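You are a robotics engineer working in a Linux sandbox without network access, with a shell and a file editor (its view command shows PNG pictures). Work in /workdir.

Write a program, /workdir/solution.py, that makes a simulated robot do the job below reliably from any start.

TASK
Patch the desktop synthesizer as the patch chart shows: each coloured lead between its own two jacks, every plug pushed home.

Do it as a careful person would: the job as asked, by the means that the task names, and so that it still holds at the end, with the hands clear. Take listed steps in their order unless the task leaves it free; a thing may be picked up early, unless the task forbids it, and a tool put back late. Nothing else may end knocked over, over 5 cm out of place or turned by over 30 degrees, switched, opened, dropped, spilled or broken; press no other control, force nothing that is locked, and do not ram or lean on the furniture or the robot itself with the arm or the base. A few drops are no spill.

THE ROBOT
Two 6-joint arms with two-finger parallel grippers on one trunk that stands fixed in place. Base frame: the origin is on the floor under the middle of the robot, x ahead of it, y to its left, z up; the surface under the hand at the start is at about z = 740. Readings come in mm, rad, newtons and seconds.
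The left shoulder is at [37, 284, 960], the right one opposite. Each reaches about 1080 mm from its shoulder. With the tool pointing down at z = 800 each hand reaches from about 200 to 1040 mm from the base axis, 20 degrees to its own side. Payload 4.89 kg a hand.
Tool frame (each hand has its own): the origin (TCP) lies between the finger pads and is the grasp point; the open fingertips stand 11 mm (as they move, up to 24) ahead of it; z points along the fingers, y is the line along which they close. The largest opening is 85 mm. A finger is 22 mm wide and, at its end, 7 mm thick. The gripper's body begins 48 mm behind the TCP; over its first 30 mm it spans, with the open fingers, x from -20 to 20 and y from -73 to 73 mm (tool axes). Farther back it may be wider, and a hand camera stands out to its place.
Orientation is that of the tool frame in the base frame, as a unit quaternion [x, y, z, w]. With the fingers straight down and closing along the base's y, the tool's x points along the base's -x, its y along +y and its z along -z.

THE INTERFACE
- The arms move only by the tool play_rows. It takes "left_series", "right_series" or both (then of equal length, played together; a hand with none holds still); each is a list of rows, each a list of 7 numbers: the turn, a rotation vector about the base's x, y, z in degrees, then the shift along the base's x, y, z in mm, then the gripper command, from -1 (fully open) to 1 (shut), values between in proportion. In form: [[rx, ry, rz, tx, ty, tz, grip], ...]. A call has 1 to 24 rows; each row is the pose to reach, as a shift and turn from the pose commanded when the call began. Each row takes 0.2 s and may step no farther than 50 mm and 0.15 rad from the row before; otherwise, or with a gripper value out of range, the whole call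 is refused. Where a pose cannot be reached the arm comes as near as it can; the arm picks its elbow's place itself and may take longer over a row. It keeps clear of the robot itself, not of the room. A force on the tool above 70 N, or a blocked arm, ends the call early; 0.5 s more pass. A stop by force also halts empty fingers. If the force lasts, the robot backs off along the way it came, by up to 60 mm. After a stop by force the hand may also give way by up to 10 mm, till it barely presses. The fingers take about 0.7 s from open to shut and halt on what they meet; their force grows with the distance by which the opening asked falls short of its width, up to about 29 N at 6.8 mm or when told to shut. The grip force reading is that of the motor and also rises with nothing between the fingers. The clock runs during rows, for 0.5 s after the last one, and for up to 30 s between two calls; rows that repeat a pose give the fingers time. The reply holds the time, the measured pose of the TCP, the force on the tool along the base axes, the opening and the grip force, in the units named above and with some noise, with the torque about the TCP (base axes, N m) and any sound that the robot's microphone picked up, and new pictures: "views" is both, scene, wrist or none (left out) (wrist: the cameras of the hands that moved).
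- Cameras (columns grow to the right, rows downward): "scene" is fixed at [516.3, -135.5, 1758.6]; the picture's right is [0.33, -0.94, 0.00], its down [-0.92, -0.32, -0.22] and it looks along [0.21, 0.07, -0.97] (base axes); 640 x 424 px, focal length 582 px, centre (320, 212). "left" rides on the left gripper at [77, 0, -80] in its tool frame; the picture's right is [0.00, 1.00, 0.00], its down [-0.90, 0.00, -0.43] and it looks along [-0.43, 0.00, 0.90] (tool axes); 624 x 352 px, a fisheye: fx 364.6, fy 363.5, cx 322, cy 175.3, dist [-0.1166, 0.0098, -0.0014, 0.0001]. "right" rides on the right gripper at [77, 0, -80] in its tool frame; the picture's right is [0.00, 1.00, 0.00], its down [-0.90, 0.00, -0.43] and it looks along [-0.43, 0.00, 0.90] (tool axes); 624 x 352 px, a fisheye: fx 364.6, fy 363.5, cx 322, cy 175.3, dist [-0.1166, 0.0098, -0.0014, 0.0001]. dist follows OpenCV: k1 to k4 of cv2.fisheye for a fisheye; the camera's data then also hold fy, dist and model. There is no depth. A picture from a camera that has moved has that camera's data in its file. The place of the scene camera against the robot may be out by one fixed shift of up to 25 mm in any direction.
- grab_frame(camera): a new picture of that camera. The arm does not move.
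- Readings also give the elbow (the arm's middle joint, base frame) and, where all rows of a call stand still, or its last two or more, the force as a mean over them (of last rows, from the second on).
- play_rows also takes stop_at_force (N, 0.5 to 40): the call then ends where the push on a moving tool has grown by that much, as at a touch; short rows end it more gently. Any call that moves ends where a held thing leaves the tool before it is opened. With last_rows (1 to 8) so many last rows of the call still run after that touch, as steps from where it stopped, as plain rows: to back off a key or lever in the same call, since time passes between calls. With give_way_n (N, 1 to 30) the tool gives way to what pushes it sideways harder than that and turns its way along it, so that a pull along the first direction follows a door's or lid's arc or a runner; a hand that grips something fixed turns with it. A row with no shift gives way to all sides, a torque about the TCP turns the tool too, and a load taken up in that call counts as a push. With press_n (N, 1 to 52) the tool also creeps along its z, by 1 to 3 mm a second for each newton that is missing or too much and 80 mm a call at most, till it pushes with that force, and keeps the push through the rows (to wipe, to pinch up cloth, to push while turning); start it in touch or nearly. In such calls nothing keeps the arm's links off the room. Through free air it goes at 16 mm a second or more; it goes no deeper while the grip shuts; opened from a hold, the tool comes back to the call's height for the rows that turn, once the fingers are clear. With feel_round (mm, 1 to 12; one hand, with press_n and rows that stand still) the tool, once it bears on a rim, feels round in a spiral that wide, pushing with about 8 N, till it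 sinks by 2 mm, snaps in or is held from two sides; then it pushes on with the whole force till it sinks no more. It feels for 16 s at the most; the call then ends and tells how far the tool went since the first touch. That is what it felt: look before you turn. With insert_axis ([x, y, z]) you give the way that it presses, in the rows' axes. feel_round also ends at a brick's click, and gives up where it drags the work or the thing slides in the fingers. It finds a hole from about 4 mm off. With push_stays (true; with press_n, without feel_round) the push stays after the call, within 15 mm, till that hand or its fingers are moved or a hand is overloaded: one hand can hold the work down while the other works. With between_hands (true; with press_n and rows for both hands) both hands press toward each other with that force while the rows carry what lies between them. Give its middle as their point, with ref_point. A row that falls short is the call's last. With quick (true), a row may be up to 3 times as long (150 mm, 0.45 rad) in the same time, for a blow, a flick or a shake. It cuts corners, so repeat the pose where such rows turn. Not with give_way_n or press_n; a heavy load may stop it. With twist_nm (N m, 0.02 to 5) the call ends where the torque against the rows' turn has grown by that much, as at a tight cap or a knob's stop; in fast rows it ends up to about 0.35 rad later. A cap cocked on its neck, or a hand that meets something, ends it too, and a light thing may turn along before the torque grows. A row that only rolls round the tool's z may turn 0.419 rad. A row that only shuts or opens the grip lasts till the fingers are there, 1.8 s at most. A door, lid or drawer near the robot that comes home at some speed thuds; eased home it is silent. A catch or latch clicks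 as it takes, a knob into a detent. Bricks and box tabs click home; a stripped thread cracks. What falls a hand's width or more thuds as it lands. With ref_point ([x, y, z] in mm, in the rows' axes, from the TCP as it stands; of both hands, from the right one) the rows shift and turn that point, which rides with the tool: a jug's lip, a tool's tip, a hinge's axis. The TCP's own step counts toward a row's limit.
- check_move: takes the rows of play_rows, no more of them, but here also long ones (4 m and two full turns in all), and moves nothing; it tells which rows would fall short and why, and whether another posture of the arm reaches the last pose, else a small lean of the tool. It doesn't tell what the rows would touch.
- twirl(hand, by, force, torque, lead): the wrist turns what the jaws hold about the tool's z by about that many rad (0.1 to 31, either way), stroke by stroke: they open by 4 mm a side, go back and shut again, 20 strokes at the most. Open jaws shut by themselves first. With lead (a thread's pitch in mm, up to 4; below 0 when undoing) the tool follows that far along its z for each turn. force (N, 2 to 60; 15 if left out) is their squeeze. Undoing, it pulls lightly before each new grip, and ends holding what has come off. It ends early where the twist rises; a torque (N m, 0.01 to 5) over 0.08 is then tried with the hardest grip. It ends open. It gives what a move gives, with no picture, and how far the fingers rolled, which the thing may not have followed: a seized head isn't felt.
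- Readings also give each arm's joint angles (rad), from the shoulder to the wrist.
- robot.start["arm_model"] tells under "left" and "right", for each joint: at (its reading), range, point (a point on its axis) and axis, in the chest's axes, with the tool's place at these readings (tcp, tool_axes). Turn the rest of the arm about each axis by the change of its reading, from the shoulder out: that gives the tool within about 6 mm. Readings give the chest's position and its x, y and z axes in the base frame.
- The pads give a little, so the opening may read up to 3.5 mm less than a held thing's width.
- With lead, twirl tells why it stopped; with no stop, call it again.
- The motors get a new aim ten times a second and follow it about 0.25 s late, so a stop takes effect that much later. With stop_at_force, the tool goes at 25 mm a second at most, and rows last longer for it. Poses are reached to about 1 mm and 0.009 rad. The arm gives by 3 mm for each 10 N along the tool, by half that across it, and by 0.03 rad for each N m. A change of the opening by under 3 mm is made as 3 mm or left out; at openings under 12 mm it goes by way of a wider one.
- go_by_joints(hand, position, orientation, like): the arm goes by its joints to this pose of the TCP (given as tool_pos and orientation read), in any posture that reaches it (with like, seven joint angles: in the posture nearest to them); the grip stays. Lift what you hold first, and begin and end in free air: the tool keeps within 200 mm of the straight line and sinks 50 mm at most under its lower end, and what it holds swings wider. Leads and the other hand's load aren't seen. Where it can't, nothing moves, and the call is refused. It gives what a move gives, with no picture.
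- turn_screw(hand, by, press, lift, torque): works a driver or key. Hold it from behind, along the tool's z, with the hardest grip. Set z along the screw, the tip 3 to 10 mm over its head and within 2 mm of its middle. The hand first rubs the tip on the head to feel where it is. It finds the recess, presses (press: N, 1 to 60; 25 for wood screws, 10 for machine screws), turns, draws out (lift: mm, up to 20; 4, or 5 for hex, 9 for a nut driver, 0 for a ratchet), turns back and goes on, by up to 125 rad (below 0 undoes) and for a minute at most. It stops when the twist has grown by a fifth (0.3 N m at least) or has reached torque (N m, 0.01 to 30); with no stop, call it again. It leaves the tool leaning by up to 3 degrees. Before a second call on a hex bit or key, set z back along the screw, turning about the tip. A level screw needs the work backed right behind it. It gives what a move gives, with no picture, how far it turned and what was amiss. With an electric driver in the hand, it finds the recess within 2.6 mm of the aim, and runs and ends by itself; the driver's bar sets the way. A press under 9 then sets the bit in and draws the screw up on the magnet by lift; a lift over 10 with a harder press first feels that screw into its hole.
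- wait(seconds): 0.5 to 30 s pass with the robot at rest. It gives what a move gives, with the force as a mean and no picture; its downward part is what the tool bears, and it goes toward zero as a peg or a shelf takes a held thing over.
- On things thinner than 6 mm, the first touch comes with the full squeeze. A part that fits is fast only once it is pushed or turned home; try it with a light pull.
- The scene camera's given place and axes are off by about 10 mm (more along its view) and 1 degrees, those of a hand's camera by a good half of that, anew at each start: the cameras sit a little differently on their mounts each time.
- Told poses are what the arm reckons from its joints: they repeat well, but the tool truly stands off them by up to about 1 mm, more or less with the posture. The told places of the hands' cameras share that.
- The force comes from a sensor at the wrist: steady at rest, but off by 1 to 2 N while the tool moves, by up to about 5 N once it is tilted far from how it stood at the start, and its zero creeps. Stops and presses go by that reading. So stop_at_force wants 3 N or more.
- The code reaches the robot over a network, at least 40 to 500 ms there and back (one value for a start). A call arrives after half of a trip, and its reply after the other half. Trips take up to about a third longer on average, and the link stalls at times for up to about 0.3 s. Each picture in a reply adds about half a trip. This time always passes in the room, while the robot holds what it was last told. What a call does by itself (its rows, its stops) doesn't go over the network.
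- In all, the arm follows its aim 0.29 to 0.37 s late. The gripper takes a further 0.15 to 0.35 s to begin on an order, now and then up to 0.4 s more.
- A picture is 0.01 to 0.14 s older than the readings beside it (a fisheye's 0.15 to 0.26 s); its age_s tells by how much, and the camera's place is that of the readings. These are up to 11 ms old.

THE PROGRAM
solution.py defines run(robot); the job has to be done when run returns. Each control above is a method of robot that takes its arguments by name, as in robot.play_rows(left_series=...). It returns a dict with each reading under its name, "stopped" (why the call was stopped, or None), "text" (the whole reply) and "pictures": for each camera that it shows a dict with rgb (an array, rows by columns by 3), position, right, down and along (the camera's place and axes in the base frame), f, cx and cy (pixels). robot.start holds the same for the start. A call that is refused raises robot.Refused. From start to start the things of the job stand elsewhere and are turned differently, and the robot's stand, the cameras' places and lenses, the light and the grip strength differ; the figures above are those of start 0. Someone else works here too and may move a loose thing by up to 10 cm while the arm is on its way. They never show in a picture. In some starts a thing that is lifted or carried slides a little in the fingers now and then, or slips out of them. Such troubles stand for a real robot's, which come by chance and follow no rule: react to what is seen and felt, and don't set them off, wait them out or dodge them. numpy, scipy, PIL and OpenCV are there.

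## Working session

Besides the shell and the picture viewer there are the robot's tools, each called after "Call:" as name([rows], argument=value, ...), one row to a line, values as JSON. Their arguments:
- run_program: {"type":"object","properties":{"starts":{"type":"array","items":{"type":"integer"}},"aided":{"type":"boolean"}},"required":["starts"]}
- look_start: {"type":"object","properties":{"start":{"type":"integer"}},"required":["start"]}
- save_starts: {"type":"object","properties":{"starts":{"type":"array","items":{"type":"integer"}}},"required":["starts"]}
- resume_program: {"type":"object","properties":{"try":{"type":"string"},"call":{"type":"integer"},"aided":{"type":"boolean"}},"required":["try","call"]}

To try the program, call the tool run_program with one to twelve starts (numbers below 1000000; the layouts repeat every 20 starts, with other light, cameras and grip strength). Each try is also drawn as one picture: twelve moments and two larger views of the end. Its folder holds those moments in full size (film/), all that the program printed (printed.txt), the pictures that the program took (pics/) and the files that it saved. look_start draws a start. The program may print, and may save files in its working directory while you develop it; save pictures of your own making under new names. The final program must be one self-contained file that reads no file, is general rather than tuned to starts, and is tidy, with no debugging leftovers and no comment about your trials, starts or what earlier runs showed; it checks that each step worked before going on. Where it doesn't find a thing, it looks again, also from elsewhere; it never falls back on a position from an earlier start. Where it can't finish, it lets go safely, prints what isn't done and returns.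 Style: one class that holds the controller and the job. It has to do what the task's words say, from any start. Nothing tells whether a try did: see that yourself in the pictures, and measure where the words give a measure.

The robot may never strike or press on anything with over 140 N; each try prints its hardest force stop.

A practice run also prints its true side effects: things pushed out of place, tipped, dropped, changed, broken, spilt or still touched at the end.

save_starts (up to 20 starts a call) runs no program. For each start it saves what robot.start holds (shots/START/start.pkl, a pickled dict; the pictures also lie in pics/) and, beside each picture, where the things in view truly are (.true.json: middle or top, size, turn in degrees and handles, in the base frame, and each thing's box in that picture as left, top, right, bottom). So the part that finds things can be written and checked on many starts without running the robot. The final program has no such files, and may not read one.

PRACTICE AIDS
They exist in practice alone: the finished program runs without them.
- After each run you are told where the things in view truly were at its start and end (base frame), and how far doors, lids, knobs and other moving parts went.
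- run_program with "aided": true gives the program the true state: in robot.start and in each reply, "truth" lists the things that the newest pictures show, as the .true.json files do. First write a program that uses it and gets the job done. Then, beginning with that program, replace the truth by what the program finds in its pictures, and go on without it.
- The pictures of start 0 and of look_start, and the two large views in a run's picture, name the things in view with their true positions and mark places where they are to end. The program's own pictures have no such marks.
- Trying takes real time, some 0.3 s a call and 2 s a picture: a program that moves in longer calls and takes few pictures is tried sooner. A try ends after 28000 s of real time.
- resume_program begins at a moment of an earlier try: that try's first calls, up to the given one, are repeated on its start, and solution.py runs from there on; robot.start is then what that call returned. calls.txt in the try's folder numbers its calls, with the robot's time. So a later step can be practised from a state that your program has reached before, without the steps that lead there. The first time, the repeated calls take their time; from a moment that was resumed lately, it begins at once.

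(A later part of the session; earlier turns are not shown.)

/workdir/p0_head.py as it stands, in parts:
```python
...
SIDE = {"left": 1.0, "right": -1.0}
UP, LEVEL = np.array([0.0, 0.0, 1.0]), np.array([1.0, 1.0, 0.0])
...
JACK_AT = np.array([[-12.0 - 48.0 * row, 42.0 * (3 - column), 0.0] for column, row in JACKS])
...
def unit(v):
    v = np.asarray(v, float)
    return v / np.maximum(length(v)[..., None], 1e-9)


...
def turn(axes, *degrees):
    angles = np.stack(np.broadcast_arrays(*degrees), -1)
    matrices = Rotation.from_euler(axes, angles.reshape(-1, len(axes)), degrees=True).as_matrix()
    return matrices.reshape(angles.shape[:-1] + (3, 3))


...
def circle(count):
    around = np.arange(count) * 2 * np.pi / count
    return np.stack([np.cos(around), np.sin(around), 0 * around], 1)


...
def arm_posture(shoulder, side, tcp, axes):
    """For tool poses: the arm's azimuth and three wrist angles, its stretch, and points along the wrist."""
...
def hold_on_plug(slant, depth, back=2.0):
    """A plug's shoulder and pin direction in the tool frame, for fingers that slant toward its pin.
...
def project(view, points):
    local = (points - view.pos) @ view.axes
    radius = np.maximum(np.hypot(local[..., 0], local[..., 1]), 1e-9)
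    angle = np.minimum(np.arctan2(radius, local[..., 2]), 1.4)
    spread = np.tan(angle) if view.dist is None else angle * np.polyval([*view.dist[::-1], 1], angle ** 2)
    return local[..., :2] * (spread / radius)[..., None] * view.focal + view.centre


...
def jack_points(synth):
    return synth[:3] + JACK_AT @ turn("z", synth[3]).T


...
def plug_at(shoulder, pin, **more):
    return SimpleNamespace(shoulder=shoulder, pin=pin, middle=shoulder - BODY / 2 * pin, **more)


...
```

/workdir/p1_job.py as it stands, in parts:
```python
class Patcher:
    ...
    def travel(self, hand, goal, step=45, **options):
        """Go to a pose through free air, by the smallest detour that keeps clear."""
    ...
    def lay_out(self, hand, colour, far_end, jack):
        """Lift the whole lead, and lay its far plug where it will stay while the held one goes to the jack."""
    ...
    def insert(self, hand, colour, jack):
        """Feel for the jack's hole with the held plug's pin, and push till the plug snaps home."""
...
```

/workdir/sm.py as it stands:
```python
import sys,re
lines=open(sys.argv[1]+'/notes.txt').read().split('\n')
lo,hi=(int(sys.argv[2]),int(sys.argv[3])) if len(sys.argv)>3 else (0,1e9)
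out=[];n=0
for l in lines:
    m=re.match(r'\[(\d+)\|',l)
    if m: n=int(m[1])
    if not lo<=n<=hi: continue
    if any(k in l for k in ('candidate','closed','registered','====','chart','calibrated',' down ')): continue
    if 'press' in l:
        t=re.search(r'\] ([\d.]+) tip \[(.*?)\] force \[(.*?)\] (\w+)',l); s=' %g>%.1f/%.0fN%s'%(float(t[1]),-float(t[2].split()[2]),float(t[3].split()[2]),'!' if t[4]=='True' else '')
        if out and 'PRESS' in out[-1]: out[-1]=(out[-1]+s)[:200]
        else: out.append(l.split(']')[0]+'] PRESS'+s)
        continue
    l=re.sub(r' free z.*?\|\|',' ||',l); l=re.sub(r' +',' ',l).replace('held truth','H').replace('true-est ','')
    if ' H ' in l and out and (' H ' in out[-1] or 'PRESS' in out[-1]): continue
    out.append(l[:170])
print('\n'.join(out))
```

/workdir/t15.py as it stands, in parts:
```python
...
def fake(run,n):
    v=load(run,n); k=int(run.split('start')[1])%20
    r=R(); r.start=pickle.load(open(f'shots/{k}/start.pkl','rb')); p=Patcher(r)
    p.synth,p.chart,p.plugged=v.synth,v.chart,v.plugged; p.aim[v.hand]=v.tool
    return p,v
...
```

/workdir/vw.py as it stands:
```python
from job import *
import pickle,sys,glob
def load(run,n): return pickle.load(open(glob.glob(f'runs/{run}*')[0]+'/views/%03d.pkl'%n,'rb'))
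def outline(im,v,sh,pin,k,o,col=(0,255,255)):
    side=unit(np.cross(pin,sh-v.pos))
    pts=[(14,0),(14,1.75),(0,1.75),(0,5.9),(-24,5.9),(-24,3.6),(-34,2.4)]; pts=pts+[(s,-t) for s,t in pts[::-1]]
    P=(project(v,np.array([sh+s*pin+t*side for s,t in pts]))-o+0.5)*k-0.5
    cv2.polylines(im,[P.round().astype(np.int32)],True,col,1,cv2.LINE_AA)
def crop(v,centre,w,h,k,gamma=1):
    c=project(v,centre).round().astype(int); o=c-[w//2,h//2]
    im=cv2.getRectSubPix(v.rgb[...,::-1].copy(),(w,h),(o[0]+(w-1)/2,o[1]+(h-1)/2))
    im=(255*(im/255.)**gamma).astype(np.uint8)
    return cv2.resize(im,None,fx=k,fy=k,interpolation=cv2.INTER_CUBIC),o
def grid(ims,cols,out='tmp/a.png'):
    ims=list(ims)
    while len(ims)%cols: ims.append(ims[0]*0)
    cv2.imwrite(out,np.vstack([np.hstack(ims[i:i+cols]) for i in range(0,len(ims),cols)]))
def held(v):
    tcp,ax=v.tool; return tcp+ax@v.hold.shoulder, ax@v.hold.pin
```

```bash
cd /workdir && python3 sm.py runs/015_start0 0 110; cat t15.py; ls runs/015_start0 | head -20
```

```text
[18|63|v15] surveyed {'red': [array([ 683., -391., 746.]), array([ 669., -354., 746.])], 'blue': [array([605., 91., 746.]), array([610., 130., 746.])], 'yellow': [array([
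[24|86|v20] examined red mid [ 682.9 -390.8 745.9] head 201 el 0.0 sc 0.90 [0.9 0.88] || red along -0.8 side 0.8 z -0.1 tilt 90
[24|86|v20] grasp right slant 39 depth 5 side_z 0.00 cost -4.2
[25|90|v21] last look red mid [ 682.7 -390.6 745.9] head 202 el 0.0 sc 0.90 [0.86 0.91 0.89] || red along -0.7 side 0.7 z -0.1 tilt 90
[29|97|v21] draw 162.40 33
[31|106|v21] TROUBLE there is no free place for the red plug
[32|113|v21] place [ 690.16 -399.65 745.9 ] 180 bare 1.00 beyond 0.00
[45|149|v27] examined red mid [ 668. -421.6 745.9] head 211 el 0.0 sc 0.93 [0.92 0.91] || red along -0.8 side 1.2 z -0.1 tilt 90
[45|149|v27] grasp right slant 45 depth 5 side_z 0.00 cost -7.5
[46|153|v28] last look red mid [ 667.8 -421.5 745.9] head 211 el 0.0 sc 0.92 [0.89 0.92 0.89] || red along -0.6 side 1.0 z -0.1 tilt 90
[50|160|v28] draw 197.40 40
[52|170|v28] TROUBLE there is no free place for the red plug
[53|178|v28] place [ 662.07 -431.45 745.9 ] 210 bare 1.00 beyond 0.00
[66|214|v34] examined red mid [ 647.9 -459.7 745.9] head 230 el 0.0 sc 0.92 [0.9 0.91] || red along -0.2 side 0.6 z -0.1 tilt 90
[66|214|v34] grasp right slant 50 depth 5 side_z 0.00 cost -7.8
[67|218|v35] last look red mid [ 647.7 -459.6 745.9] head 230 el 0.0 sc 0.92 [0.89 0.91 0.91] || red along -0.1 side 0.4 z -0.1 tilt 90
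[71|225|v35] draw 29.40 6
[72|227|v35] TROUBLE there is no free place for the red plug
[73|235|v35] place [ 648.95 -462.32 745.9 ] 210 bare 1.00 beyond 0.00
[86|270|v41] examined red mid [ 646.5 -467.4 745.9] head 232 el 0.0 sc 0.91 [0.9 0.9] || red along -0.1 side 0.2 z -0.1 tilt 90
[86|270|v41] grasp right slant 50 depth 5 side_z 0.00 cost -7.7
[87|274|v42] last look red mid [ 646.3 -467.5 745.9] head 232 el 0.0 sc 0.92 [0.89 0.9 0.91] || red along 0.0 side 0.1 z -0.1 tilt 90
[91|281|v42] draw 22.40 5
[92|283|v42] TROUBLE there is no free place for the red plug
[93|292|v42] place [ 648.95 -462.32 745.9 ] 210 bare 1.00 beyond 0.00
[106|326|v48] examined red mid [ 646.6 -467.7 745.9] head 231 el 0.0 sc 0.93 [0.91 0.91] || red along -0.0 side 0.5 z -0.1 tilt 90
[106|326|v48] grasp right slant 50 depth 5 side_z 0.00 cost -7.7
[107|330|v49] last look red mid [ 646.5 -467.8 745.9] head 232 el 0.0 sc 0.93 [0.9 0.91 0.91] || red along 0.1 side 0.4 z -0.1 tilt 90
from vw import *
import re
class R: pass
def fake(run,n):
    v=load(run,n); k=int(run.split('start')[1])%20
    r=R(); r.start=pickle.load(open(f'shots/{k}/start.pkl','rb')); p=Patcher(r)
    p.synth,p.chart,p.plugged=v.synth,v.chart,v.plugged; p.aim[v.hand]=v.tool
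    return p,v
if __name__=='__main__':
    p,v=fake('011_start2',88); print(v.hand,v.tool[0],p.synth,p.chart)
    print(arm_posture(p.shoulder['left'],1,v.tool[0][None],v.tool[1][None])[:2])
    def play(hand,rows,**k): p.aim[hand]=rows[-1]; print('ok',rows[-1][0].round())
    p.play=play; p.view=lambda *a:None; p.take_over=lambda h:None
    t=p.travel
    def trav(hand,goal,**k):
        print('goal',goal[0].round(),[x.round() for x in arm_posture(p.shoulder['left'],1,goal[0][None],goal[1][None])[:2]])
        for over,back in ((0,0),(110,0),(110,150)):
            print([x.round().astype(int) for x in p.margins(hand,p.route(hand,goal,over,back)[::8],85,p.room())])
        t(hand,goal,**k)
    p.travel=trav
    for d in ([-0.1,-0.3,1],[-0.3,0.45,0.85]): p.look('left',p.beside_synth('left'),330,d)
calls.txt
film
film.png
notes.txt
pics
printed.txt
solution.py
state_100.pkl
state_120.pkl
state_140.pkl
state_157.pkl
state_174.pkl
state_18.pkl
state_193.pkl
state_210.pkl
state_229.pkl
state_248.pkl
state_269.pkl
state_290.pkl
state_311.pkl
```

```bash
cd /workdir && cat > t16.py <<'E'
from t15 import *
def at(run,n):
    p,v=fake(run,n); p.hold[v.hand]=v.hold
    return p,v
if __name__=='__main__':
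    p,v=fake('015_start0',21); p.desk_views=[load('015_start0',i) for i in (16,17,18)]
    hand='right'; p.hold[hand]=hold_on_plug(39,5); p.note=print
    print(p.synth,p.chart,jack_points(p.synth)[0])
    old=p.margins
    def m(hand,poses,o,b,hold=None):
        r=old(hand,poses,o,b,hold); m.k+=1
        if m.k<14: print(np.round(poses[0][0]),np.round(poses[1][0]),[x.round() for x in r[::2]], arm_posture(p.shoulder[hand],SIDE[hand],np.array([poses[1][0]]),np.array([poses[1][1]]))[:2])
        return r
    m.k=0; p.margins=m
    try: p.lay_out(hand,'red',plug_at(np.array([669,-354,746.]),np.array([-1.,0,0])),0)
    except Exception as e: print(e,m.k)
E
python3 t16.py
```

```text
[ 735.22035155 -156.40313096  790.19286829    3.54181663] [ 903.47748433 -149.37250449    1.32756452] [715.45936985 -31.38511785 790.19286829]
[ 727. -263.  816.] [ 652. -274. 1241.] [array([35., 35., 35., 35., 35.]), array([ 13., 395., 324., 301., 191.])] (array([[ -4.39659097, -49.59578554,  13.85380137,  11.51991306]]), array([490.24922004]))
[ 742. -262.  816.] [ 667. -273. 1241.] [array([20., 35., 35., 35., 35.]), array([ 13., 396., 326., 298., 178.])] (array([[ -3.99386135, -49.69315581,  13.38077116,  11.10634289]]), array([501.01995954]))
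[ 726. -248.  816.] [ 652. -260. 1241.] [array([33., 35., 35., 35., 35.]), array([ 13., 398., 328., 301., 191.])] (array([[ -2.97093622, -49.62250294,  13.72585331,  11.40782524]]), array([492.3133337]))
[ 741. -247.  816.] [ 666. -259. 1241.] [array([18., 35., 35., 35., 35.]), array([ 13., 399., 330., 298., 178.])] (array([[ -2.60777114, -49.71681974,  13.26291074,  11.00364415]]), array([503.08025826]))
[ 725. -256.  816.] [ 654. -281. 1241.] [array([39., 36., 36., 35., 34.]), array([ 13., 392., 322., 303., 203.])] (array([[ -5.44149255, -49.42345544,  14.64847488,  12.21992593]]), array([490.3818331]))
[ 725. -271.  816.] [ 654. -266. 1241.] [array([43., 35., 35., 36., 37.]), array([ 13., 397., 327., 292., 205.])] (array([[ -3.3113296 , -49.76360433,  13.02634446,  10.79791675]]), array([493.03012474]))
[ 740. -255.  816.] [ 669. -280. 1241.] [array([25., 35., 35., 35., 34.]), array([ 13., 394., 323., 299., 192.])] (array([[ -5.00234842, -49.53307519,  14.14893138,  11.77910435]]), array([501.17197489]))
[ 740. -270.  816.] [ 669. -265. 1241.] [array([43., 35., 35., 36., 36.]), array([ 12., 399., 329., 294., 195.])] (array([[ -2.95028792, -49.84854446,  12.5840268 ,  10.4146807 ]]), array([503.83959444]))
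[ 725. -233.  816.] [ 651. -246. 1241.] [array([30., 35., 35., 35., 35.]), array([ 13., 401., 332., 301., 191.])] (array([[ -1.54514783, -49.65067568,  13.58944604,  11.28850997]]), array([494.62468724]))
[ 740. -232.  816.] [ 666. -245. 1241.] [array([16., 35., 35., 35., 35.]), array([ 13., 403., 334., 298., 178.])] (array([[ -1.22171707, -49.74179234,  13.13723471,  10.89428421]]), array([505.38665644]))
[ 724. -241.  816.] [ 654. -267. 1241.] [array([35., 36., 36., 35., 34.]), array([ 13., 396., 326., 297., 203.])] (array([[ -4.01731841, -49.45162969,  14.52197824,  12.10804343]]), array([492.31755006]))
[ 724. -256.  816.] [ 654. -252. 1241.] [array([43., 35., 35., 36., 37.]), array([ 13., 401., 331., 296., 203.])] (array([[ -1.89951447, -49.78652748,  12.90864847,  10.69576297]]), array([495.2164778]))
[ 739. -240.  816.] [ 668. -266. 1241.] [array([21., 35., 35., 35., 34.]), array([ 13., 397., 327., 296., 192.])] (array([[ -3.61770484, -49.55800657,  14.03245029,  11.67669894]]), array([503.10443885]))
there is no free place for the red plug 3000
```

```bash
cd /workdir && for s in 0 2 7 15 17 5 8 3; do echo "== $s"; grep -h -E "inspected" runs/015_start$s/notes.txt | sed 's/inspected //' | cut -d']' -f2 | tr '\n' ';'; echo; done; python3 sm.py runs/015_start17 | grep -E "white|TROUBLE|foot|draw" | head -30
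```

```text
== 0
 blue 1 0.00 0.00; blue 6 1.00 1.00; yellow 3 1.00 1.00; yellow 8 1.00 1.00;
== 2
 blue 1 1.00 0.98; blue 6 1.00 1.00; white 7 0.58 0.19; white 11 0.58 0.31; blue 1 1.00 1.00; blue 6 0.99 0.94;
== 7
 blue 1 1.00 1.00; blue 6 1.00 1.00; yellow 3 0.98 0.85; yellow 8 0.99 0.89; white 7 0.30 0.01; white 11 0.28 0.00; blue 1 0.99 0.92; blue 6 1.00 0.96; yellow 3 0.99 0.95; yellow 8 1.00 1.00;
== 15
 blue 1 1.00 1.00; blue 6 1.00 0.99; yellow 3 1.00 1.00; yellow 8 1.00 1.00; white 7 0.28 0.05; white 11 0.27 0.00; blue 1 0.99 0.94; blue 6 1.00 1.00; yellow 3 1.00 1.00; yellow 8 1.00 1.00;
== 17
 blue 1 1.00 1.00; blue 6 1.00 1.00; yellow 3 1.00 1.00; yellow 8 0.99 0.89; blue 1 1.00 1.00; blue 6 1.00 1.00; yellow 3 1.00 0.99; yellow 8 0.99 0.94;
== 5
 blue 6 1.00 0.97;
== 8
 yellow 3 0.97 0.75; yellow 8 1.00 1.00; white 7 0.22 0.00; red 0 1.00 1.00; red 2 1.00 1.00; yellow 3 1.00 0.99; yellow 8 0.99 0.92;
== 3
 yellow 3 1.00 0.96; yellow 8 1.00 1.00; white 7 0.19 0.00; white 11 0.21 0.00; yellow 3 0.99 0.95; yellow 8 1.00 1.00;
[22|77|v18] free from foot [ 4.78 254.38 27.87 250.54] [ -0. -45. 0.] [ 40.13 209.47 56.49 206.99]
[50|148|v25] draw 197.40 40
[52|159|v25] TROUBLE there is no free place for the red plug
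[72|218|v32] TROUBLE there is no free place for the red plug
[94|281|v45] TROUBLE no red plug can be found
[109|324|v58] TROUBLE no red plug can be found
[124|366|v71] TROUBLE no red plug can be found
[135|396|v78] TROUBLE there is no free place for the green plug
[152|442|v85] TROUBLE there is no free place for the green plug
[169|488|v92] TROUBLE there is no free place for the green plug
[186|535|v99] TROUBLE there is no free place for the green plug
[203|582|v106] TROUBLE there is no free place for the green plug
[220|627|v113] TROUBLE there is no free place for the green plug
[340|922|v158] examined white mid [ 502.6 -220. 795.1] head 111 el -2.6 sc 0.16 [0.02 0.52] || yel along -46.4 side 225.1 z -5.0 tilt 0
[340|922|v158] TROUBLE the white plug isn't where it was seen
[353|968|v169] examined white mid [ 503.6 -224.3 800.6] head 107 el 19.4 sc 0.21 [0.03 0.55] || yel along -63.3 side 208.9 z 1.2 tilt 0
[353|968|v169] TROUBLE the white plug isn't where it was seen
[366|1015|v180] examined white mid [ 503.7 -209.6 790. ] head 82 el 23.8 sc 0.17 [0. 0.6] || yel along -131.9 side 158.6 z -9.2 tilt 0
[366|1015|v180] TROUBLE the white plug isn't where it was seen
[379|1061|v191] examined white mid [ 500. -230.9 796.6] head 86 el 20.0 sc 0.12 [0. 0.38] || yel along -140.0 side 174.8 z -2.7 tilt 0
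[379|1061|v191] TROUBLE the white plug isn't where it was seen
[392|1106|v202] examined white mid [ 502.4 -227.2 781.2] head 140 el -54.0 sc 0.06 [0. 0.5] || yel along 54.0 side 132.9 z -20.4 tilt 0
[392|1106|v202] TROUBLE the white plug isn't where it was seen
[405|1151|v213] examined white mid [ 501.9 -226.1 798.1] head 86 el 21.5 sc 0.13 [0. 0.49] || yel along -134.5 side 170.7 z -1.2 tilt 0
[405|1151|v213] TROUBLE the white plug isn't where it was seen
[425|1209|v230] TROUBLE no red plug can be found
[440|1252|v243] TROUBLE no red plug can be found
[455|1296|v256] TROUBLE no red plug can be found
[470|1339|v269] TROUBLE no red plug can be found
[485|1383|v282] TROUBLE no red plug can be found
```

```bash
cd /workdir && python3 sm.py runs/015_start0 225 420 | grep -v -E "last look|grasp" | cut -c1-150; tail -22 runs/015_start0/notes.txt | cut -c1-200
```

```text
[236|687|v103] examined green mid [706.1 52. 745.9] head 206 el 0.0 sc 0.77 [0.77 0.75] || gre along -1.6 side -0.4 z -0.1 tilt 90
[241|698|v104] TROUBLE there is no free place for the green plug
[242|705|v104] place [707.28 52.27 745.9 ] 210 bare 1.00 beyond 0.00
[253|731|v110] examined blue mid [609.9 130.8 745.9] head 173 el 0.0 sc 0.80 [0.78 0.79] || blu along -0.9 side -0.2 z -0.1 tilt 90
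[258|741|v111] insert blue (3, 0) yaw 3.54
[259|745|v111] H blu [-0.18 -0.4 -0.45] tilt 1 yaw 91.00 est tilt 0.1 open 11.50
[261|749|v112] PRESS 3.5>2.5/3N 7.5>4.4/6N 7.5>4.4/6N 7.5>6.4/2N 11>7.4/6N 21>13.8/12N!
[276|784|v119] examined blue mid [616.4 72.6 745.9] head 155 el 0.0 sc 0.80 [0.76 0.82] || blu along -0.7 side 0.2 z -0.1 tilt 90
[281|796|v120] insert blue (0, 1) yaw 3.54
[282|800|v120] H blu [-0.36 -0.18 -0.24] tilt 1 yaw -131.00 est tilt 0.0 open 11.20
[284|804|v121] PRESS 3.5>2.9/4N 7.5>6.7/4N 11>7.3/8N 21>16.0/13N!
[297|835|v127] examined yellow mid [ 729.2 -436.3 745.9] head 167 el 0.0 sc 0.87 [0.89 0.84] || yel along -2.4 side 0.3 z -0.1 tilt 90
[302|846|v128] insert yellow (4, 0) yaw 3.54
[303|850|v128] H yel [-1.42 -0.26 -2.38] tilt 1 yaw 93.00 est tilt 0.2 open 11.50
[305|853|v129] PRESS 3.5>2.4/4N 7.5>6.2/4N 11>6.8/8N 21>12.9/17N!
[316|879|v134] examined yellow mid [ 718.7 -458.4 745.9] head 245 el 0.0 sc 0.84 [0.84 0.81] || yel along -1.1 side 0.4 z -0.1 tilt 90
[321|891|v135] insert yellow (1, 1) yaw 3.54
[322|895|v135] H yel [-0.79 0.13 -1.44] tilt 0 yaw 128.00 est tilt 0.3 open 11.50
[324|899|v136] PRESS 3.5>2.9/3N 7.5>6.5/4N 11>7.7/8N 21>13.6/16N!
[337|934|v142] examined white mid [618.6 209.2 746.7] head 194 el 1.2 sc 0.92 [0.89 0.91] || whi along -0.5 side 0.4 z 0.8 tilt 90
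[342|944|v143] insert white (3, 1) yaw 3.54
[343|950|v143] H whi [ 0.69 0.27 -0.77] tilt 1 yaw 93.00 est tilt 0.2 open 11.50
[343|950|v144] TROUBLE the jacks aren't where they were
[344|951|v144] place [622.23 212.32 745.9 ] 180 bare 1.00 beyond 0.00
[355|986|v150] examined white mid [618.5 209.6 749.7] head 160 el -14.2 sc 0.93 [0.9 0.93] || whi along -0.8 side -0.4 z 1.2 tilt 74
[360|997|v151] TROUBLE there is no free place for the white plug
[361|1006|v151] place [616.04 200.91 745.9 ] 180 bare 1.00 beyond 0.00
[372|1037|v157] examined white mid [612.4 197.7 750. ] head 166 el -14.9 sc 0.93 [0.92 0.93] || whi along -1.1 side 0.6 z 1.5 tilt 74
[377|1047|v158] TROUBLE there is no free place for the white plug
[378|1056|v158] place [616.04 200.91 745.9 ] 180 bare 1.00 beyond 0.00
[389|1087|v164] examined white mid [613.3 197.7 749.7] head 167 el -14.5 sc 0.93 [0.91 0.92] || whi along -0.6 side -0.2 z 1.2 tilt 74
[394|1098|v165] TROUBLE there is no free place for the white plug
[395|1106|v165] place [616.04 200.91 745.9 ] 180 bare 1.00 beyond 0.00
[406|1137|v171] examined white mid [612.4 198.1 749.6] head 166 el -14.7 sc 0.94 [0.92 0.93] || whi along -0.8 side 0.3 z 1.1 tilt 74
[411|1147|v172] TROUBLE there is no free place for the white plug
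[412|1157|v172] place [616.04 200.91 745.9 ] 180 bare 1.00 beyond 0.00
  File "solution.py", line 1257, in work
    self.recover(colour)
    ~~~~~~~~~~~~^^^^^^^^
  File "solution.py", line 1206, in recover
    self.shift(hand, 50 * UP, 15)
    ~~~~~~~~~~^^^^^^^^^^^^^^^^^^^
  File "solution.py", line 546, in shift
    return self.glide(hand, (self.aim[hand][0] + by, self.aim[hand][1]), step, **options)
           ~~~~~~~~~~^^^^^^^^^^^^^^^^^^^^^^^^^^^^^^^^^^^^^^^^^^^^^^^^^^^^^^^^^^^^^^^^^^^^
  File "solution.py", line 543, in glide
    return self.play(hand, [(tcp + (goal[0] - tcp) * k, from_rotvec(spin * k) @ axes) for k in shares], **options)
           ~~~~~~~~~^^^^^^^^^^^^^^^^^^^^^^^^^^^^^^^^^^^^^^^^^^^^^^^^^^^^^^^^^^^^^^^^^^^^^^^^^^^^^^^^^^^^^^^^^^^^^^
  File "solution.py", line 1305, in play
    try: r=super().play(hand,poses,rest,picture,**o)
           ~~~~~~~~~~~~^^^^^^^^^^^^^^^^^^^^^^^^^^^^^
  File "solution.py", line 534, in play
    heard += self.send({hand: part}, **options, **({"views": "wrist"} if picture and not poses else {}))
             ~~~~~~~~~^^^^^^^^^^^^^^^^^^^^^^^^^^^^^^^^^^^^^^^^^^^^^^^^^^^^^^^^^^^^^^^^^^^^^^^^^^^^^^^^^^
  File "solution.py", line 524, in send
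    raise RuntimeError(f"a move fell short ({self.readings['stopped']})")
RuntimeError: a move fell short (None)
```

```bash
cd /workdir && cat > tmp/v.py <<'E'
import sys; sys.path.insert(0,'.')
from vw import *
run=sys.argv[1]; ims=[]
for n in map(int,sys.argv[2:]):
    v=load(run,n); im=v.rgb[...,::-1].copy()
    for p in project(v,jack_points(v.synth)):
        if np.all(abs(p)<2000): cv2.circle(im,tuple(p.round().astype(int)),2,(255,0,255),-1)
    cv2.putText(im,str(n),(5,20),0,0.7,(0,255,255),2); ims.append(im)
grid(ims,2)
E
python3 tmp/v.py 015_start0 136 143 144 145; python3 sm.py runs/015_start0 420 700 | grep -v -E "last look|grasp|no free place|\] place|examined red" | cut -c1-150 | head -30; grep -n -i -E "stopp|limit" runs/015_start0/calls.txt | head; sed -n '340,346p' runs/015_start0/calls.txt | cut -c1-200
```

```text
[423|1188|v178] examined white mid [613.4 198.4 749.8] head 166 el -14.9 sc 0.93 [0.91 0.93] || whi along -0.9 side 0.0 z 1.3 tilt 74
[440|1235|v184] inspected blue 1 0.00 0.00
[440|1235|v184] inspected blue 6 1.00 1.00
[440|1235|v184] inspected yellow 3 1.00 1.00
[440|1235|v184] inspected yellow 8 1.00 1.00
[560|1589|v233] examined green mid [703.4 50.7 745.9] head 200 el 0.0 sc 0.77 [0.77 0.75] || gre along -1.8 side -0.4 z -0.1 tilt 90
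[579|1643|v242] examined green mid [709.2 48.1 745.9] head 208 el 0.0 sc 0.76 [0.76 0.74] || gre along -1.9 side -0.3 z -0.1 tilt 90
[596|1692|v249] examined green mid [694.4 27.6 745.9] head 190 el 0.0 sc 0.80 [0.8 0.78] || gre along -0.5 side -0.1 z -0.1 tilt 90
[599|1698|v250] TROUBLE the fingers met something beside the green plug
[606|1719|v256] examined green mid [694.9 27.3 745.9] head 190 el 0.0 sc 0.79 [0.78 0.79] || gre along -0.9 side 0.2 z -0.1 tilt 90
[609|1725|v257] TROUBLE the fingers met something beside the green plug
[616|1746|v263] examined green mid [694.6 27.7 745.9] head 190 el 0.0 sc 0.79 [0.79 0.78] || gre along -0.6 side -0.2 z -0.1 tilt 90
[619|1753|v264] TROUBLE the fingers met something beside the green plug
[626|1774|v270] examined green mid [694.4 27.5 745.9] head 190 el 0.0 sc 0.79 [0.78 0.78] || gre along -0.5 side -0.0 z -0.1 tilt 90
[629|1780|v271] TROUBLE the fingers met something beside the green plug
[646|1824|v281] PLAY a move fell short (stopped in row 3 (right hand): the force on the tool passed its limit at 70 N (the readings are from after the
[646|1824|v281] TROUBLE a move fell short (stopped in row 3 (right hand): the force on the tool passed its limit at 70 N (the readings are from after 
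[648|1830|v281] PLAY a move fell short (None)
[650|1835|v281] PLAY a move fell short (None)
[650|1835|v281] Traceback (most recent call last):
 File "solution.py", line 1254, in work
 self.advance(colour)
 ~~~~~~~~~~~~^^^^^^^^
 File "solution.py", line 1316, in advance
 try: return super().advance(colour)
 ~~~~~~~~~~~~~~~^^^^^^^^
 File "solution.py", line 1186, in advance
 hand, jack = self.unplug(colour)
 ~~~~~~~~~~~^^^^^^^^
 File "solution.py", line 1156, in unplug
340 940.1 s play_rows
341 942.4 s play_rows
342 944.0 s play_rows
343 949.6 s play_rows
344 951.3 s play_rows
345 957.3 s play_rows
346 959.0 s play_rows
```

View /workdir/tmp/a.png

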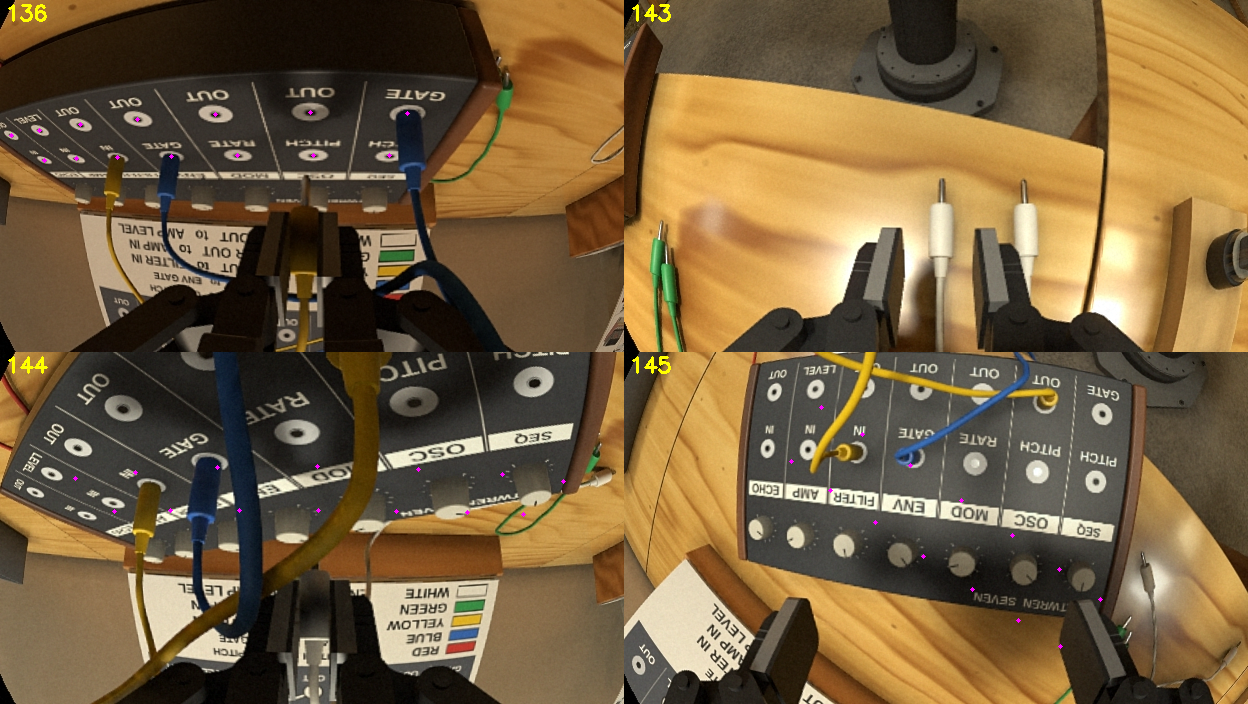

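```bash
cd /workdir && cat > tmp/r.py <<'E'
import sys; sys.path.insert(0,'.')
from t15 import *
np.set_printoptions(precision=0,suppress=True,linewidth=200)
p,v=fake('015_start0',143); w=load('015_start0',144)
hand='left'; p.hold[hand]=w.hold; p.opening[hand]=0; p.readings['left_opening']=11.5
tcp,ax=v.tool; p.aim[hand]=(tcp-40*unit(UP-ax[:,2])+30*UP,ax)
S=turn('z',p.synth[3])
def play(hand,rows,**k):
    for t,a in rows: print('tcp',(t-p.synth[:3])@S,'cam',(t+a@[83,0,-98]-p.synth[:3])@S,'z',a[:,2]@S*100)
p.play=play
p.travel(hand,w.tool,30)
print(JACK_AT[sorted(p.plugged)])
E
python3 tmp/r.py; python3 - <<'E'
import cv2,glob,numpy as np
print(sorted(glob.glob('/workdir/runs/015_start7/film/*')))
E
```

```text
tcp [-78. 375.  34.] cam [-66. 377. 161.] z [-71. -13. -69.]
tcp [-78. 375.  62.] cam [-66. 377. 190.] z [-71. -13. -69.]
tcp [-74. 365.  87.] cam [-65. 366. 215.] z [-69. -11. -72.]
tcp [-67. 348. 108.] cam [-65. 345. 236.] z [-65.  -6. -75.]
tcp [-60. 330. 129.] cam [-65. 324. 257.] z [-61.  -3. -79.]
tcp [-53. 312. 150.] cam [-65. 303. 278.] z [-57.   1. -82.]
tcp [-47. 294. 172.] cam [-66. 283. 298.] z [-52.   4. -85.]
tcp [-40. 270. 181.] cam [-69. 257. 305.] z [-46.   8. -89.]
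tcp [-33. 242. 181.] cam [-74. 227. 302.] z [-37.  12. -92.]
tcp [-28. 214. 181.] cam [-80. 198. 297.] z [-28.  15. -95.]
tcp [-24. 186. 181.] cam [-89. 170. 291.] z [-17.  18. -97.]
tcp [-23. 157. 181.] cam [-100.  142.  283.] z [ -6.  19. -98.]
tcp [-25. 129. 181.] cam [-113.  115.  273.] z [  6.  19. -98.]
tcp [-29. 101. 181.] cam [-129.   90.  261.] z [ 19.  19. -96.]
tcp [-36.  76. 181.] cam [-146.   68.  248.] z [ 31.  16. -94.]
tcp [-46.  54. 181.] cam [-163.   48.  234.] z [ 43.  13. -89.]
tcp [-56.  36. 171.] cam [-178.   33.  211.] z [ 52.  10. -85.]
tcp [-65.  21. 148.] cam [-191.   19.  176.] z [ 60.   6. -80.]
tcp [-75.   6. 126.] cam [-202.    6.  142.] z [ 68.   2. -74.]
tcp [-80.  -0. 100.] cam [-208.    0.  110.] z [ 71.   0. -71.]
tcp [-80.  -0.  71.] cam [-208.    0.   82.] z [ 71.   0. -71.]
[[-60. 126.   0.]
 [-60.  84.   0.]
 [-12.   0.   0.]
 [-12. -42.   0.]]
['/workdir/runs/015_start7/film/00_0s.png', '/workdir/runs/015_start7/film/01_60s.png', '/workdir/runs/015_start7/film/02_117s.png', '/workdir/runs/015_start7/film/03_193s.png', '/workdir/runs/015_start7/film/04_305s.png', '/workdir/runs/015_start7/film/05_482s.png', '/workdir/runs/015_start7/film/06_738s.png', '/workdir/runs/015_start7/film/07_909s.png', '/workdir/runs/015_start7/film/08_1124s.png', '/workdir/runs/015_start7/film/09_1385s.png', '/workdir/runs/015_start7/film/10_1712s.png', '/workdir/runs/015_start7/film/11_2028s.png']
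```

View /workdir/runs/015_start7/film.png

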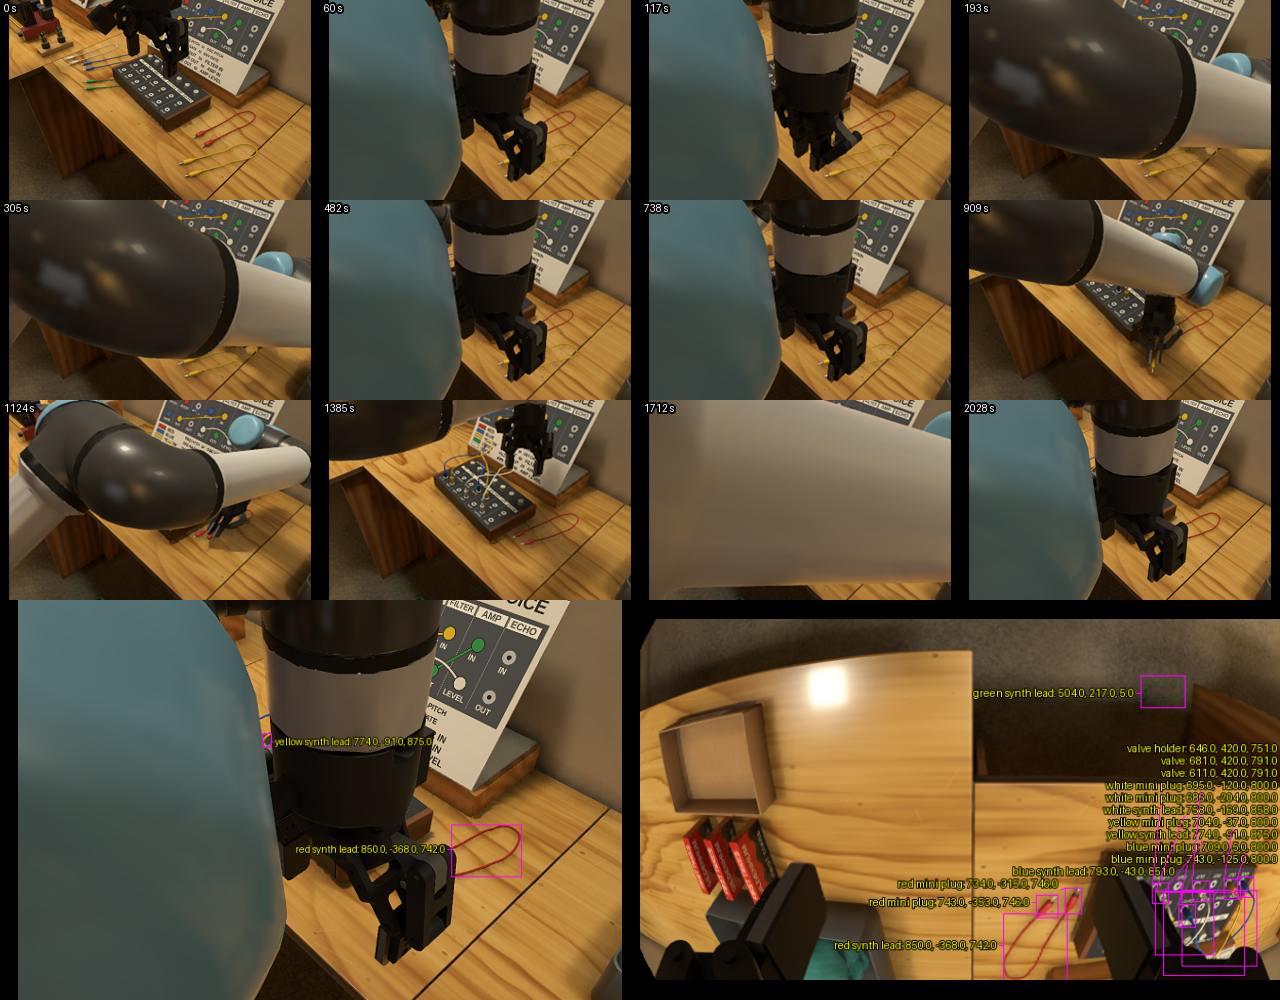

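```bash
cd /workdir && python3 tmp/v.py 015_start0 129 136 137 138; sed -n '322,332p' runs/015_start0/calls.txt; ls runs/015_start0/pics | head -5
```

```text
322 895.2 s play_rows
323 897.2 s play_rows
324 898.8 s play_rows
325 900.3 s play_rows
326 901.7 s play_rows
327 903.5 s play_rows
328 904.9 s play_rows
329 907.4 s play_rows
330 908.8 s play_rows
331 912.0 s play_rows
332 914.7 s play_rows
000_left.json
000_left.png
000_right.json
000_right.png
000_scene.json
```

View /workdir/tmp/a.png

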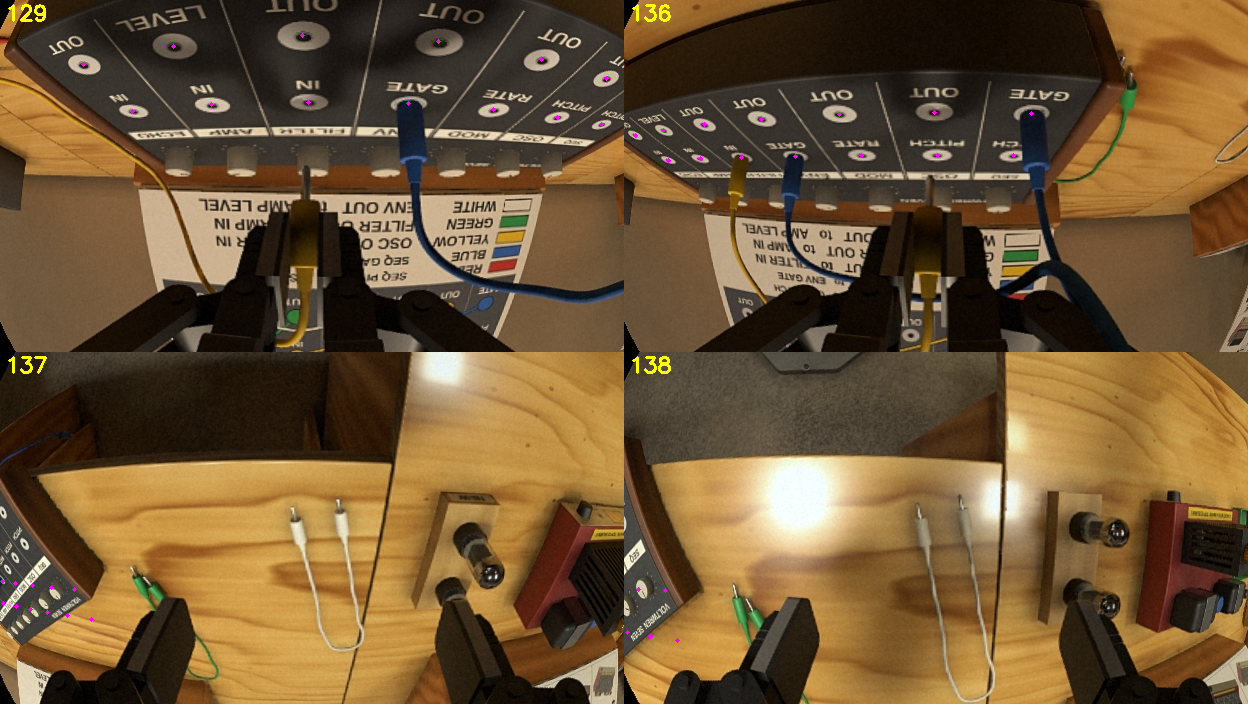

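```bash
cd /workdir && for s in 17 5 3; do echo "== $s"; grep -E "candidate white|examined white|last look white" runs/015_start$s/notes.txt | sed -E 's/ free z.*\|\|/ ||/; s/ +/ /g' | cut -c1-135 | awk '{ for(i=1;i<=NF;i++) if($i=="sc") s=$(i+1); if (s>0.55) print }' | head -11; done
```

```text
== 17
[14|43|v12] candidate white mid [ 502.5 -327.3 760.2] head 353 el 72.1 sc 0.69 [0.51 0.83 0. ] || red along 9.1 side -58.2 z 16.1 tilt 
[14|43|v12] candidate white mid [ 505.3 -179.4 777.9] head 106 el -43.7 sc 0.65 [0.66 0. 0.58] || red along -38.2 side 35.0 z 30.6 tilt
[18|60|v15] candidate white mid [603.6 288.7 747.5] head 181 el 0.4 sc 0.88 [0.86 0.88 0.87] || whi along -2.6 side 0.4 z 1.5 tilt 90
[18|60|v15] candidate white mid [815.2 318.7 745.9] head 187 el 0.0 sc 0.61 [0.65 0.58 0.58] || blu along -123.5 side -12.0 z -0.1 tilt
[18|60|v15] candidate white mid [788.9 314.1 745.9] head 13 el 0.0 sc 0.59 [0.62 0.56 0.56] || blu along 101.4 side -0.8 z -0.1 tilt 90
[18|60|v15] candidate white mid [737.3 301.9 745.9] head 193 el 0.0 sc 0.59 [0.6 0.58 0.56] || blu along -44.3 side 0.5 z -0.1 tilt 90
[18|60|v15] candidate white mid [732.6 342.2 745.9] head 194 el 0.0 sc 0.59 [0.6 0.58 0.55] || blu along -48.9 side 1.2 z -0.1 tilt 90
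[333|893|v151] candidate white mid [ 357.7 -308.9 865.9] head 246 el -57.3 sc 0.63 [0.68 0. 0. ] || yel along 128.2 side -118.0 z 64.2 
[333|893|v151] candidate white mid [ 343.2 -325.6 830.9] head 250 el -55.3 sc 0.63 [0.76 0. 0. ] || yel along 168.0 side -144.4 z 29.3 
[336|904|v154] candidate white mid [ 496.7 -341.5 744. ] head 73 el 37.3 sc 0.79 [0. 0.8 0. ] || yel along -267.4 side 92.1 z -54.8 til
[336|904|v154] candidate white mid [ 506.3 -227.8 788.9] head 105 el -43.2 sc 0.72 [0.69 0. 0.71] || yel along -49.8 side 158.2 z -12.4
== 5
[15|45|v13] candidate white mid [ 602. -345.5 782. ] head 269 el 38.9 sc 0.68 [0.71 0. 0.54] || yel along -10.2 side -43.3 z 37.3 tilt 
[15|45|v13] candidate white mid [ 600.9 -481. 765.5] head 299 el -67.7 sc 0.65 [0.61 0.67 0. ] || yel along -11.3 side -36.3 z 17.6 til
[19|61|v16] candidate white mid [792.3 223.7 745.9] head 187 el 0.0 sc 0.81 [0.77 0.83 0.79] || whi along -2.4 side -1.2 z -0.1 tilt 90
[19|61|v16] candidate white mid [787.3 264.1 745.9] head 187 el 0.0 sc 0.80 [0.77 0.82 0.73] || whi along -1.7 side -2.7 z -0.1 tilt 90
[19|61|v16] candidate white mid [885.6 122.9 745.9] head 350 el 0.0 sc 0.66 [0.66 0.64 0.63] || blu along 70.5 side 0.3 z -0.1 tilt 90
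[19|61|v16] candidate white mid [894.3 163.2 745.9] head 351 el 0.0 sc 0.64 [0.64 0.62 0.6 ] || blu along 70.3 side -0.9 z -0.1 tilt 90
[19|61|v16] candidate white mid [868.2 125.9 745. ] head 170 el 17.5 sc 0.62 [0.65 0.59 0.59] || blu along -46.8 side -0.5 z -0.4 tilt 
[19|61|v16] candidate white mid [870.2 168.1 745.9] head 168 el 0.0 sc 0.60 [0.61 0.55 0.61] || blu along -41.7 side -2.4 z -0.1 tilt 9
[453|1170|v188] candidate white mid [ 602. -346.1 780.5] head 265 el 42.8 sc 0.67 [0.72 0. 0.53] || yel along -8.0 side -41.7 z 35.9 ti
[453|1170|v188] candidate white mid [ 600.3 -480. 766.6] head 289 el -70.6 sc 0.63 [0.52 0.68 0. ] || yel along 2.8 side -26.4 z 18.7 t
[467|1214|v199] candidate white mid [ 603.5 -336.3 775.7] head 272 el 42.4 sc 0.67 [0.7 0. 0.53] || yel along -23.6 side -36.3 z 31.0 t
== 3
[14|44|v12] candidate white mid [ 466.2 -431.7 815.4] head 47 el 48.0 sc 0.65 [0.66 0. 0. ] || yel along -50.2 side 37.4 z 70.9 tilt 90
[14|44|v12] candidate white mid [ 492.7 -293.5 801.5] head 250 el 69.7 sc 0.56 [0.53 0. 0.55] || yel along 58.5 side -37.7 z 57.3 tilt 
[18|60|v15] candidate white mid [683.5 247.6 748. ] head 176 el 1.1 sc 0.88 [0.83 0.89 0.88] || whi along -1.5 side -0.9 z 2.0 tilt 90
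[18|60|v15] candidate white mid [675.8 207.4 745.9] head 168 el 0.0 sc 0.63 [0.6 0.64 0.63] || whi along -1.6 side -1.1 z -0.1 tilt 90
[18|60|v15] candidate white mid [759.9 198. 745.5] head 345 el -30.0 sc 0.59 [0.61 0.61 0.48] || gre along 46.1 side 43.9 z -1.5 tilt 8
[18|60|v15] candidate white mid [772.9 191.5 744.5] head 350 el -30.6 sc 0.58 [0.71 0.59 0.46] || gre along 62.0 side 35.9 z -2.5 tilt 
[18|60|v15] candidate white mid [803.3 232.8 745.9] head 170 el 0.0 sc 0.58 [0.59 0.57 0.56] || whi along -121.9 side -6.8 z -0.1 tilt 
[18|60|v15] candidate white mid [659.8 161.7 745.9] head 339 el 0.0 sc 0.58 [0.57 0.56 0.57] || gre along -33.4 side -14.3 z -0.1 tilt 
[419|1270|v169] candidate white mid [683. 194.3 749.3] head 132 el 2.1 sc 0.88 [0.88 0.87 0.85] || whi along -0.5 side -0.3 z 3.3 tilt 
[419|1270|v169] candidate white mid [711.7 213.1 749.6] head 122 el 1.2 sc 0.88 [0.88 0.86 0.85] || whi along -0.7 side 1.0 z 3.7 tilt 
[419|1270|v169] candidate white mid [740.8 118.5 743. ] head 304 el -17.9 sc 0.59 [0.55 0.52 0.64] || blu along -9.1 side 3.7 z -6.6 ti
```

```bash
cd /workdir && for s in 2 3 8; do echo "== $s"; python3 sm.py runs/015_start$s | grep -B4 -E "TROUBLE (a move|the fingers|the white plug didn)" | grep -v -E "PLAY|^--|last look" | cut -c1-140 | head -20; done; grep " down " runs/015_start*/notes.txt | sed -E 's/.*start([0-9]+).*down/\1/' | awk '{gsub(/[][]/," "); f=sqrt($5*$5+$6*$6+$7*$7); if (f>4) print}' | head
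```

```text
== 2
[212|634|v94] place [634.9 299.51 745.9 ] 210 bare 1.00 beyond 0.00
[227|684|v102] examined green mid [636.8 299.5 748.3] head 205 el -9.1 sc 0.69 [0.69 0.68] || gre along 0.4 side 1.2 z 1.0 tilt 80
[227|684|v102] grasp left slant 50 depth 8 side_z 0.00 cost -9.0
[230|691|v103] TROUBLE the fingers met something beside the green plug
[614|1791|v249] grasp left slant 50 depth 8 side_z 0.00 cost -8.1
[619|1803|v250] draw 162.40 18
[620|1808|v250] TROUBLE a move fell short (stopped in row 18 (left hand): the force on the tool changed by as much as was asked; the command
[634|1852|v256] grasp left slant 45 depth 8 side_z 0.00 cost -8.1
[639|1864|v257] draw 134.40 19
[640|1869|v257] TROUBLE a move fell short (stopped in row 19 (left hand): the force on the tool changed by as much as was asked; the command
[654|1913|v263] grasp left slant 45 depth 8 side_z 0.00 cost -7.5
[659|1925|v264] draw 162.40 18
[660|1930|v264] TROUBLE a move fell short (stopped in row 18 (left hand): the force on the tool changed by as much as was asked; the command
[855|2577|v368] TROUBLE the white plug isn't where it was seen
[866|2620|v376] examined white mid [418.4 482.3 846.3] head 181 el 34.7 sc 0.68 [0.57 0.67] || gre along 222.6 side -100.4 z 101.5 tilt 90
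[866|2620|v376] grasp left slant 39 depth 8 side_z 0.17 cost -4.8
[872|2637|v377] TROUBLE the fingers didn't close on the white plug alone
== 3
[251|751|v108] grasp left slant 50 depth 8 side_z 0.00 cost -9.5
[256|763|v109] draw 197.40 40
[258|773|v109] TROUBLE a move fell short (stopped in row 15 (left hand): the force on the tool changed by as much as was asked; the commande
[485|1430|v190] grasp right slant 50 depth 6.5 side_z 0.00 cost -8.1
[490|1443|v191] draw 220 36
[491|1450|v191] TROUBLE a move fell short (stopped in row 24 (right hand): the force on the tool changed by as much as was asked; the comman
[506|1492|v198] grasp right slant 50 depth 5 side_z 0.00 cost -7.5
[511|1504|v199] draw 220 37
[512|1510|v199] TROUBLE a move fell short (stopped in row 24 (right hand): the force on the tool changed by as much as was asked; the comman
== 8
[456|1263|v185] insert white (5, 1) yaw 8.34
[457|1268|v185] H whi [ 0.43 -0.12 4.36] tilt 177 yaw 122.00 est tilt 0.3 open 11.60
[459|1272|v186] PRESS 3.5>2.5/-1N 7.5>5.2/0N 11>5.2/8N 21>6.1/23N 3.5>1.9/-1N 7.5>5.2/1N 7.5>4.8/1N 7.5>6.0/1N 11>6.2/6N 21>7.2/20N 3.5>3.5/
[508|1350|v186] TROUBLE the white plug didn't go into its jack
[526|1406|v193] insert white (5, 1) yaw 9.11
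[527|1411|v193] H whi [1.82 0.54 5.4 ] tilt 179 yaw -50.00 est tilt 0.3 open 11.60
[529|1415|v194] PRESS 3.5>3.7/1N 7.5>6.1/4N 11>6.1/8N 11>6.1/9N 21>5.8/25N 3.5>4.2/1N 7.5>6.0/4N 11>6.0/9N 11>6.0/9N 21>6.1/25N 3.5>3.9/1N 7
[641|1594|v194] TROUBLE the white plug didn't go into its jack
[1017|2807|v363] grasp right slant 50 depth 6.5 side_z 0.00 cost -5.8
[1022|2820|v364] draw 78.40 12
[1023|2823|v364] TROUBLE a move fell short (stopped in row 12 (right hand): the force on the tool changed by as much as was asked; the comma
0  3.2  2.26 9.29    2.93  3.71 18.55 
0  3.25 2.17 9.49    3.62  2.66 20.12 
0  3.   1.83 9.39    3.47  2.08 17.9  
0  3.32 1.95 9.69    4.21  2.2  19.58 
0  -0.4  -0.82  1.82   -1.77 -1.23  4.92 
17  2.91 1.25 2.45   0.93 2.07 8.13 
17  3.05 1.3  1.96   1.28 1.82 6.61 
17  2.57 0.66 1.75   0.48 1.18 6.13 
2  0.17 1.32 8.1    -2.32  0.73 23.83 
5  -0.56  0.25  1.36   -1.37 -0.04  3.8  
```

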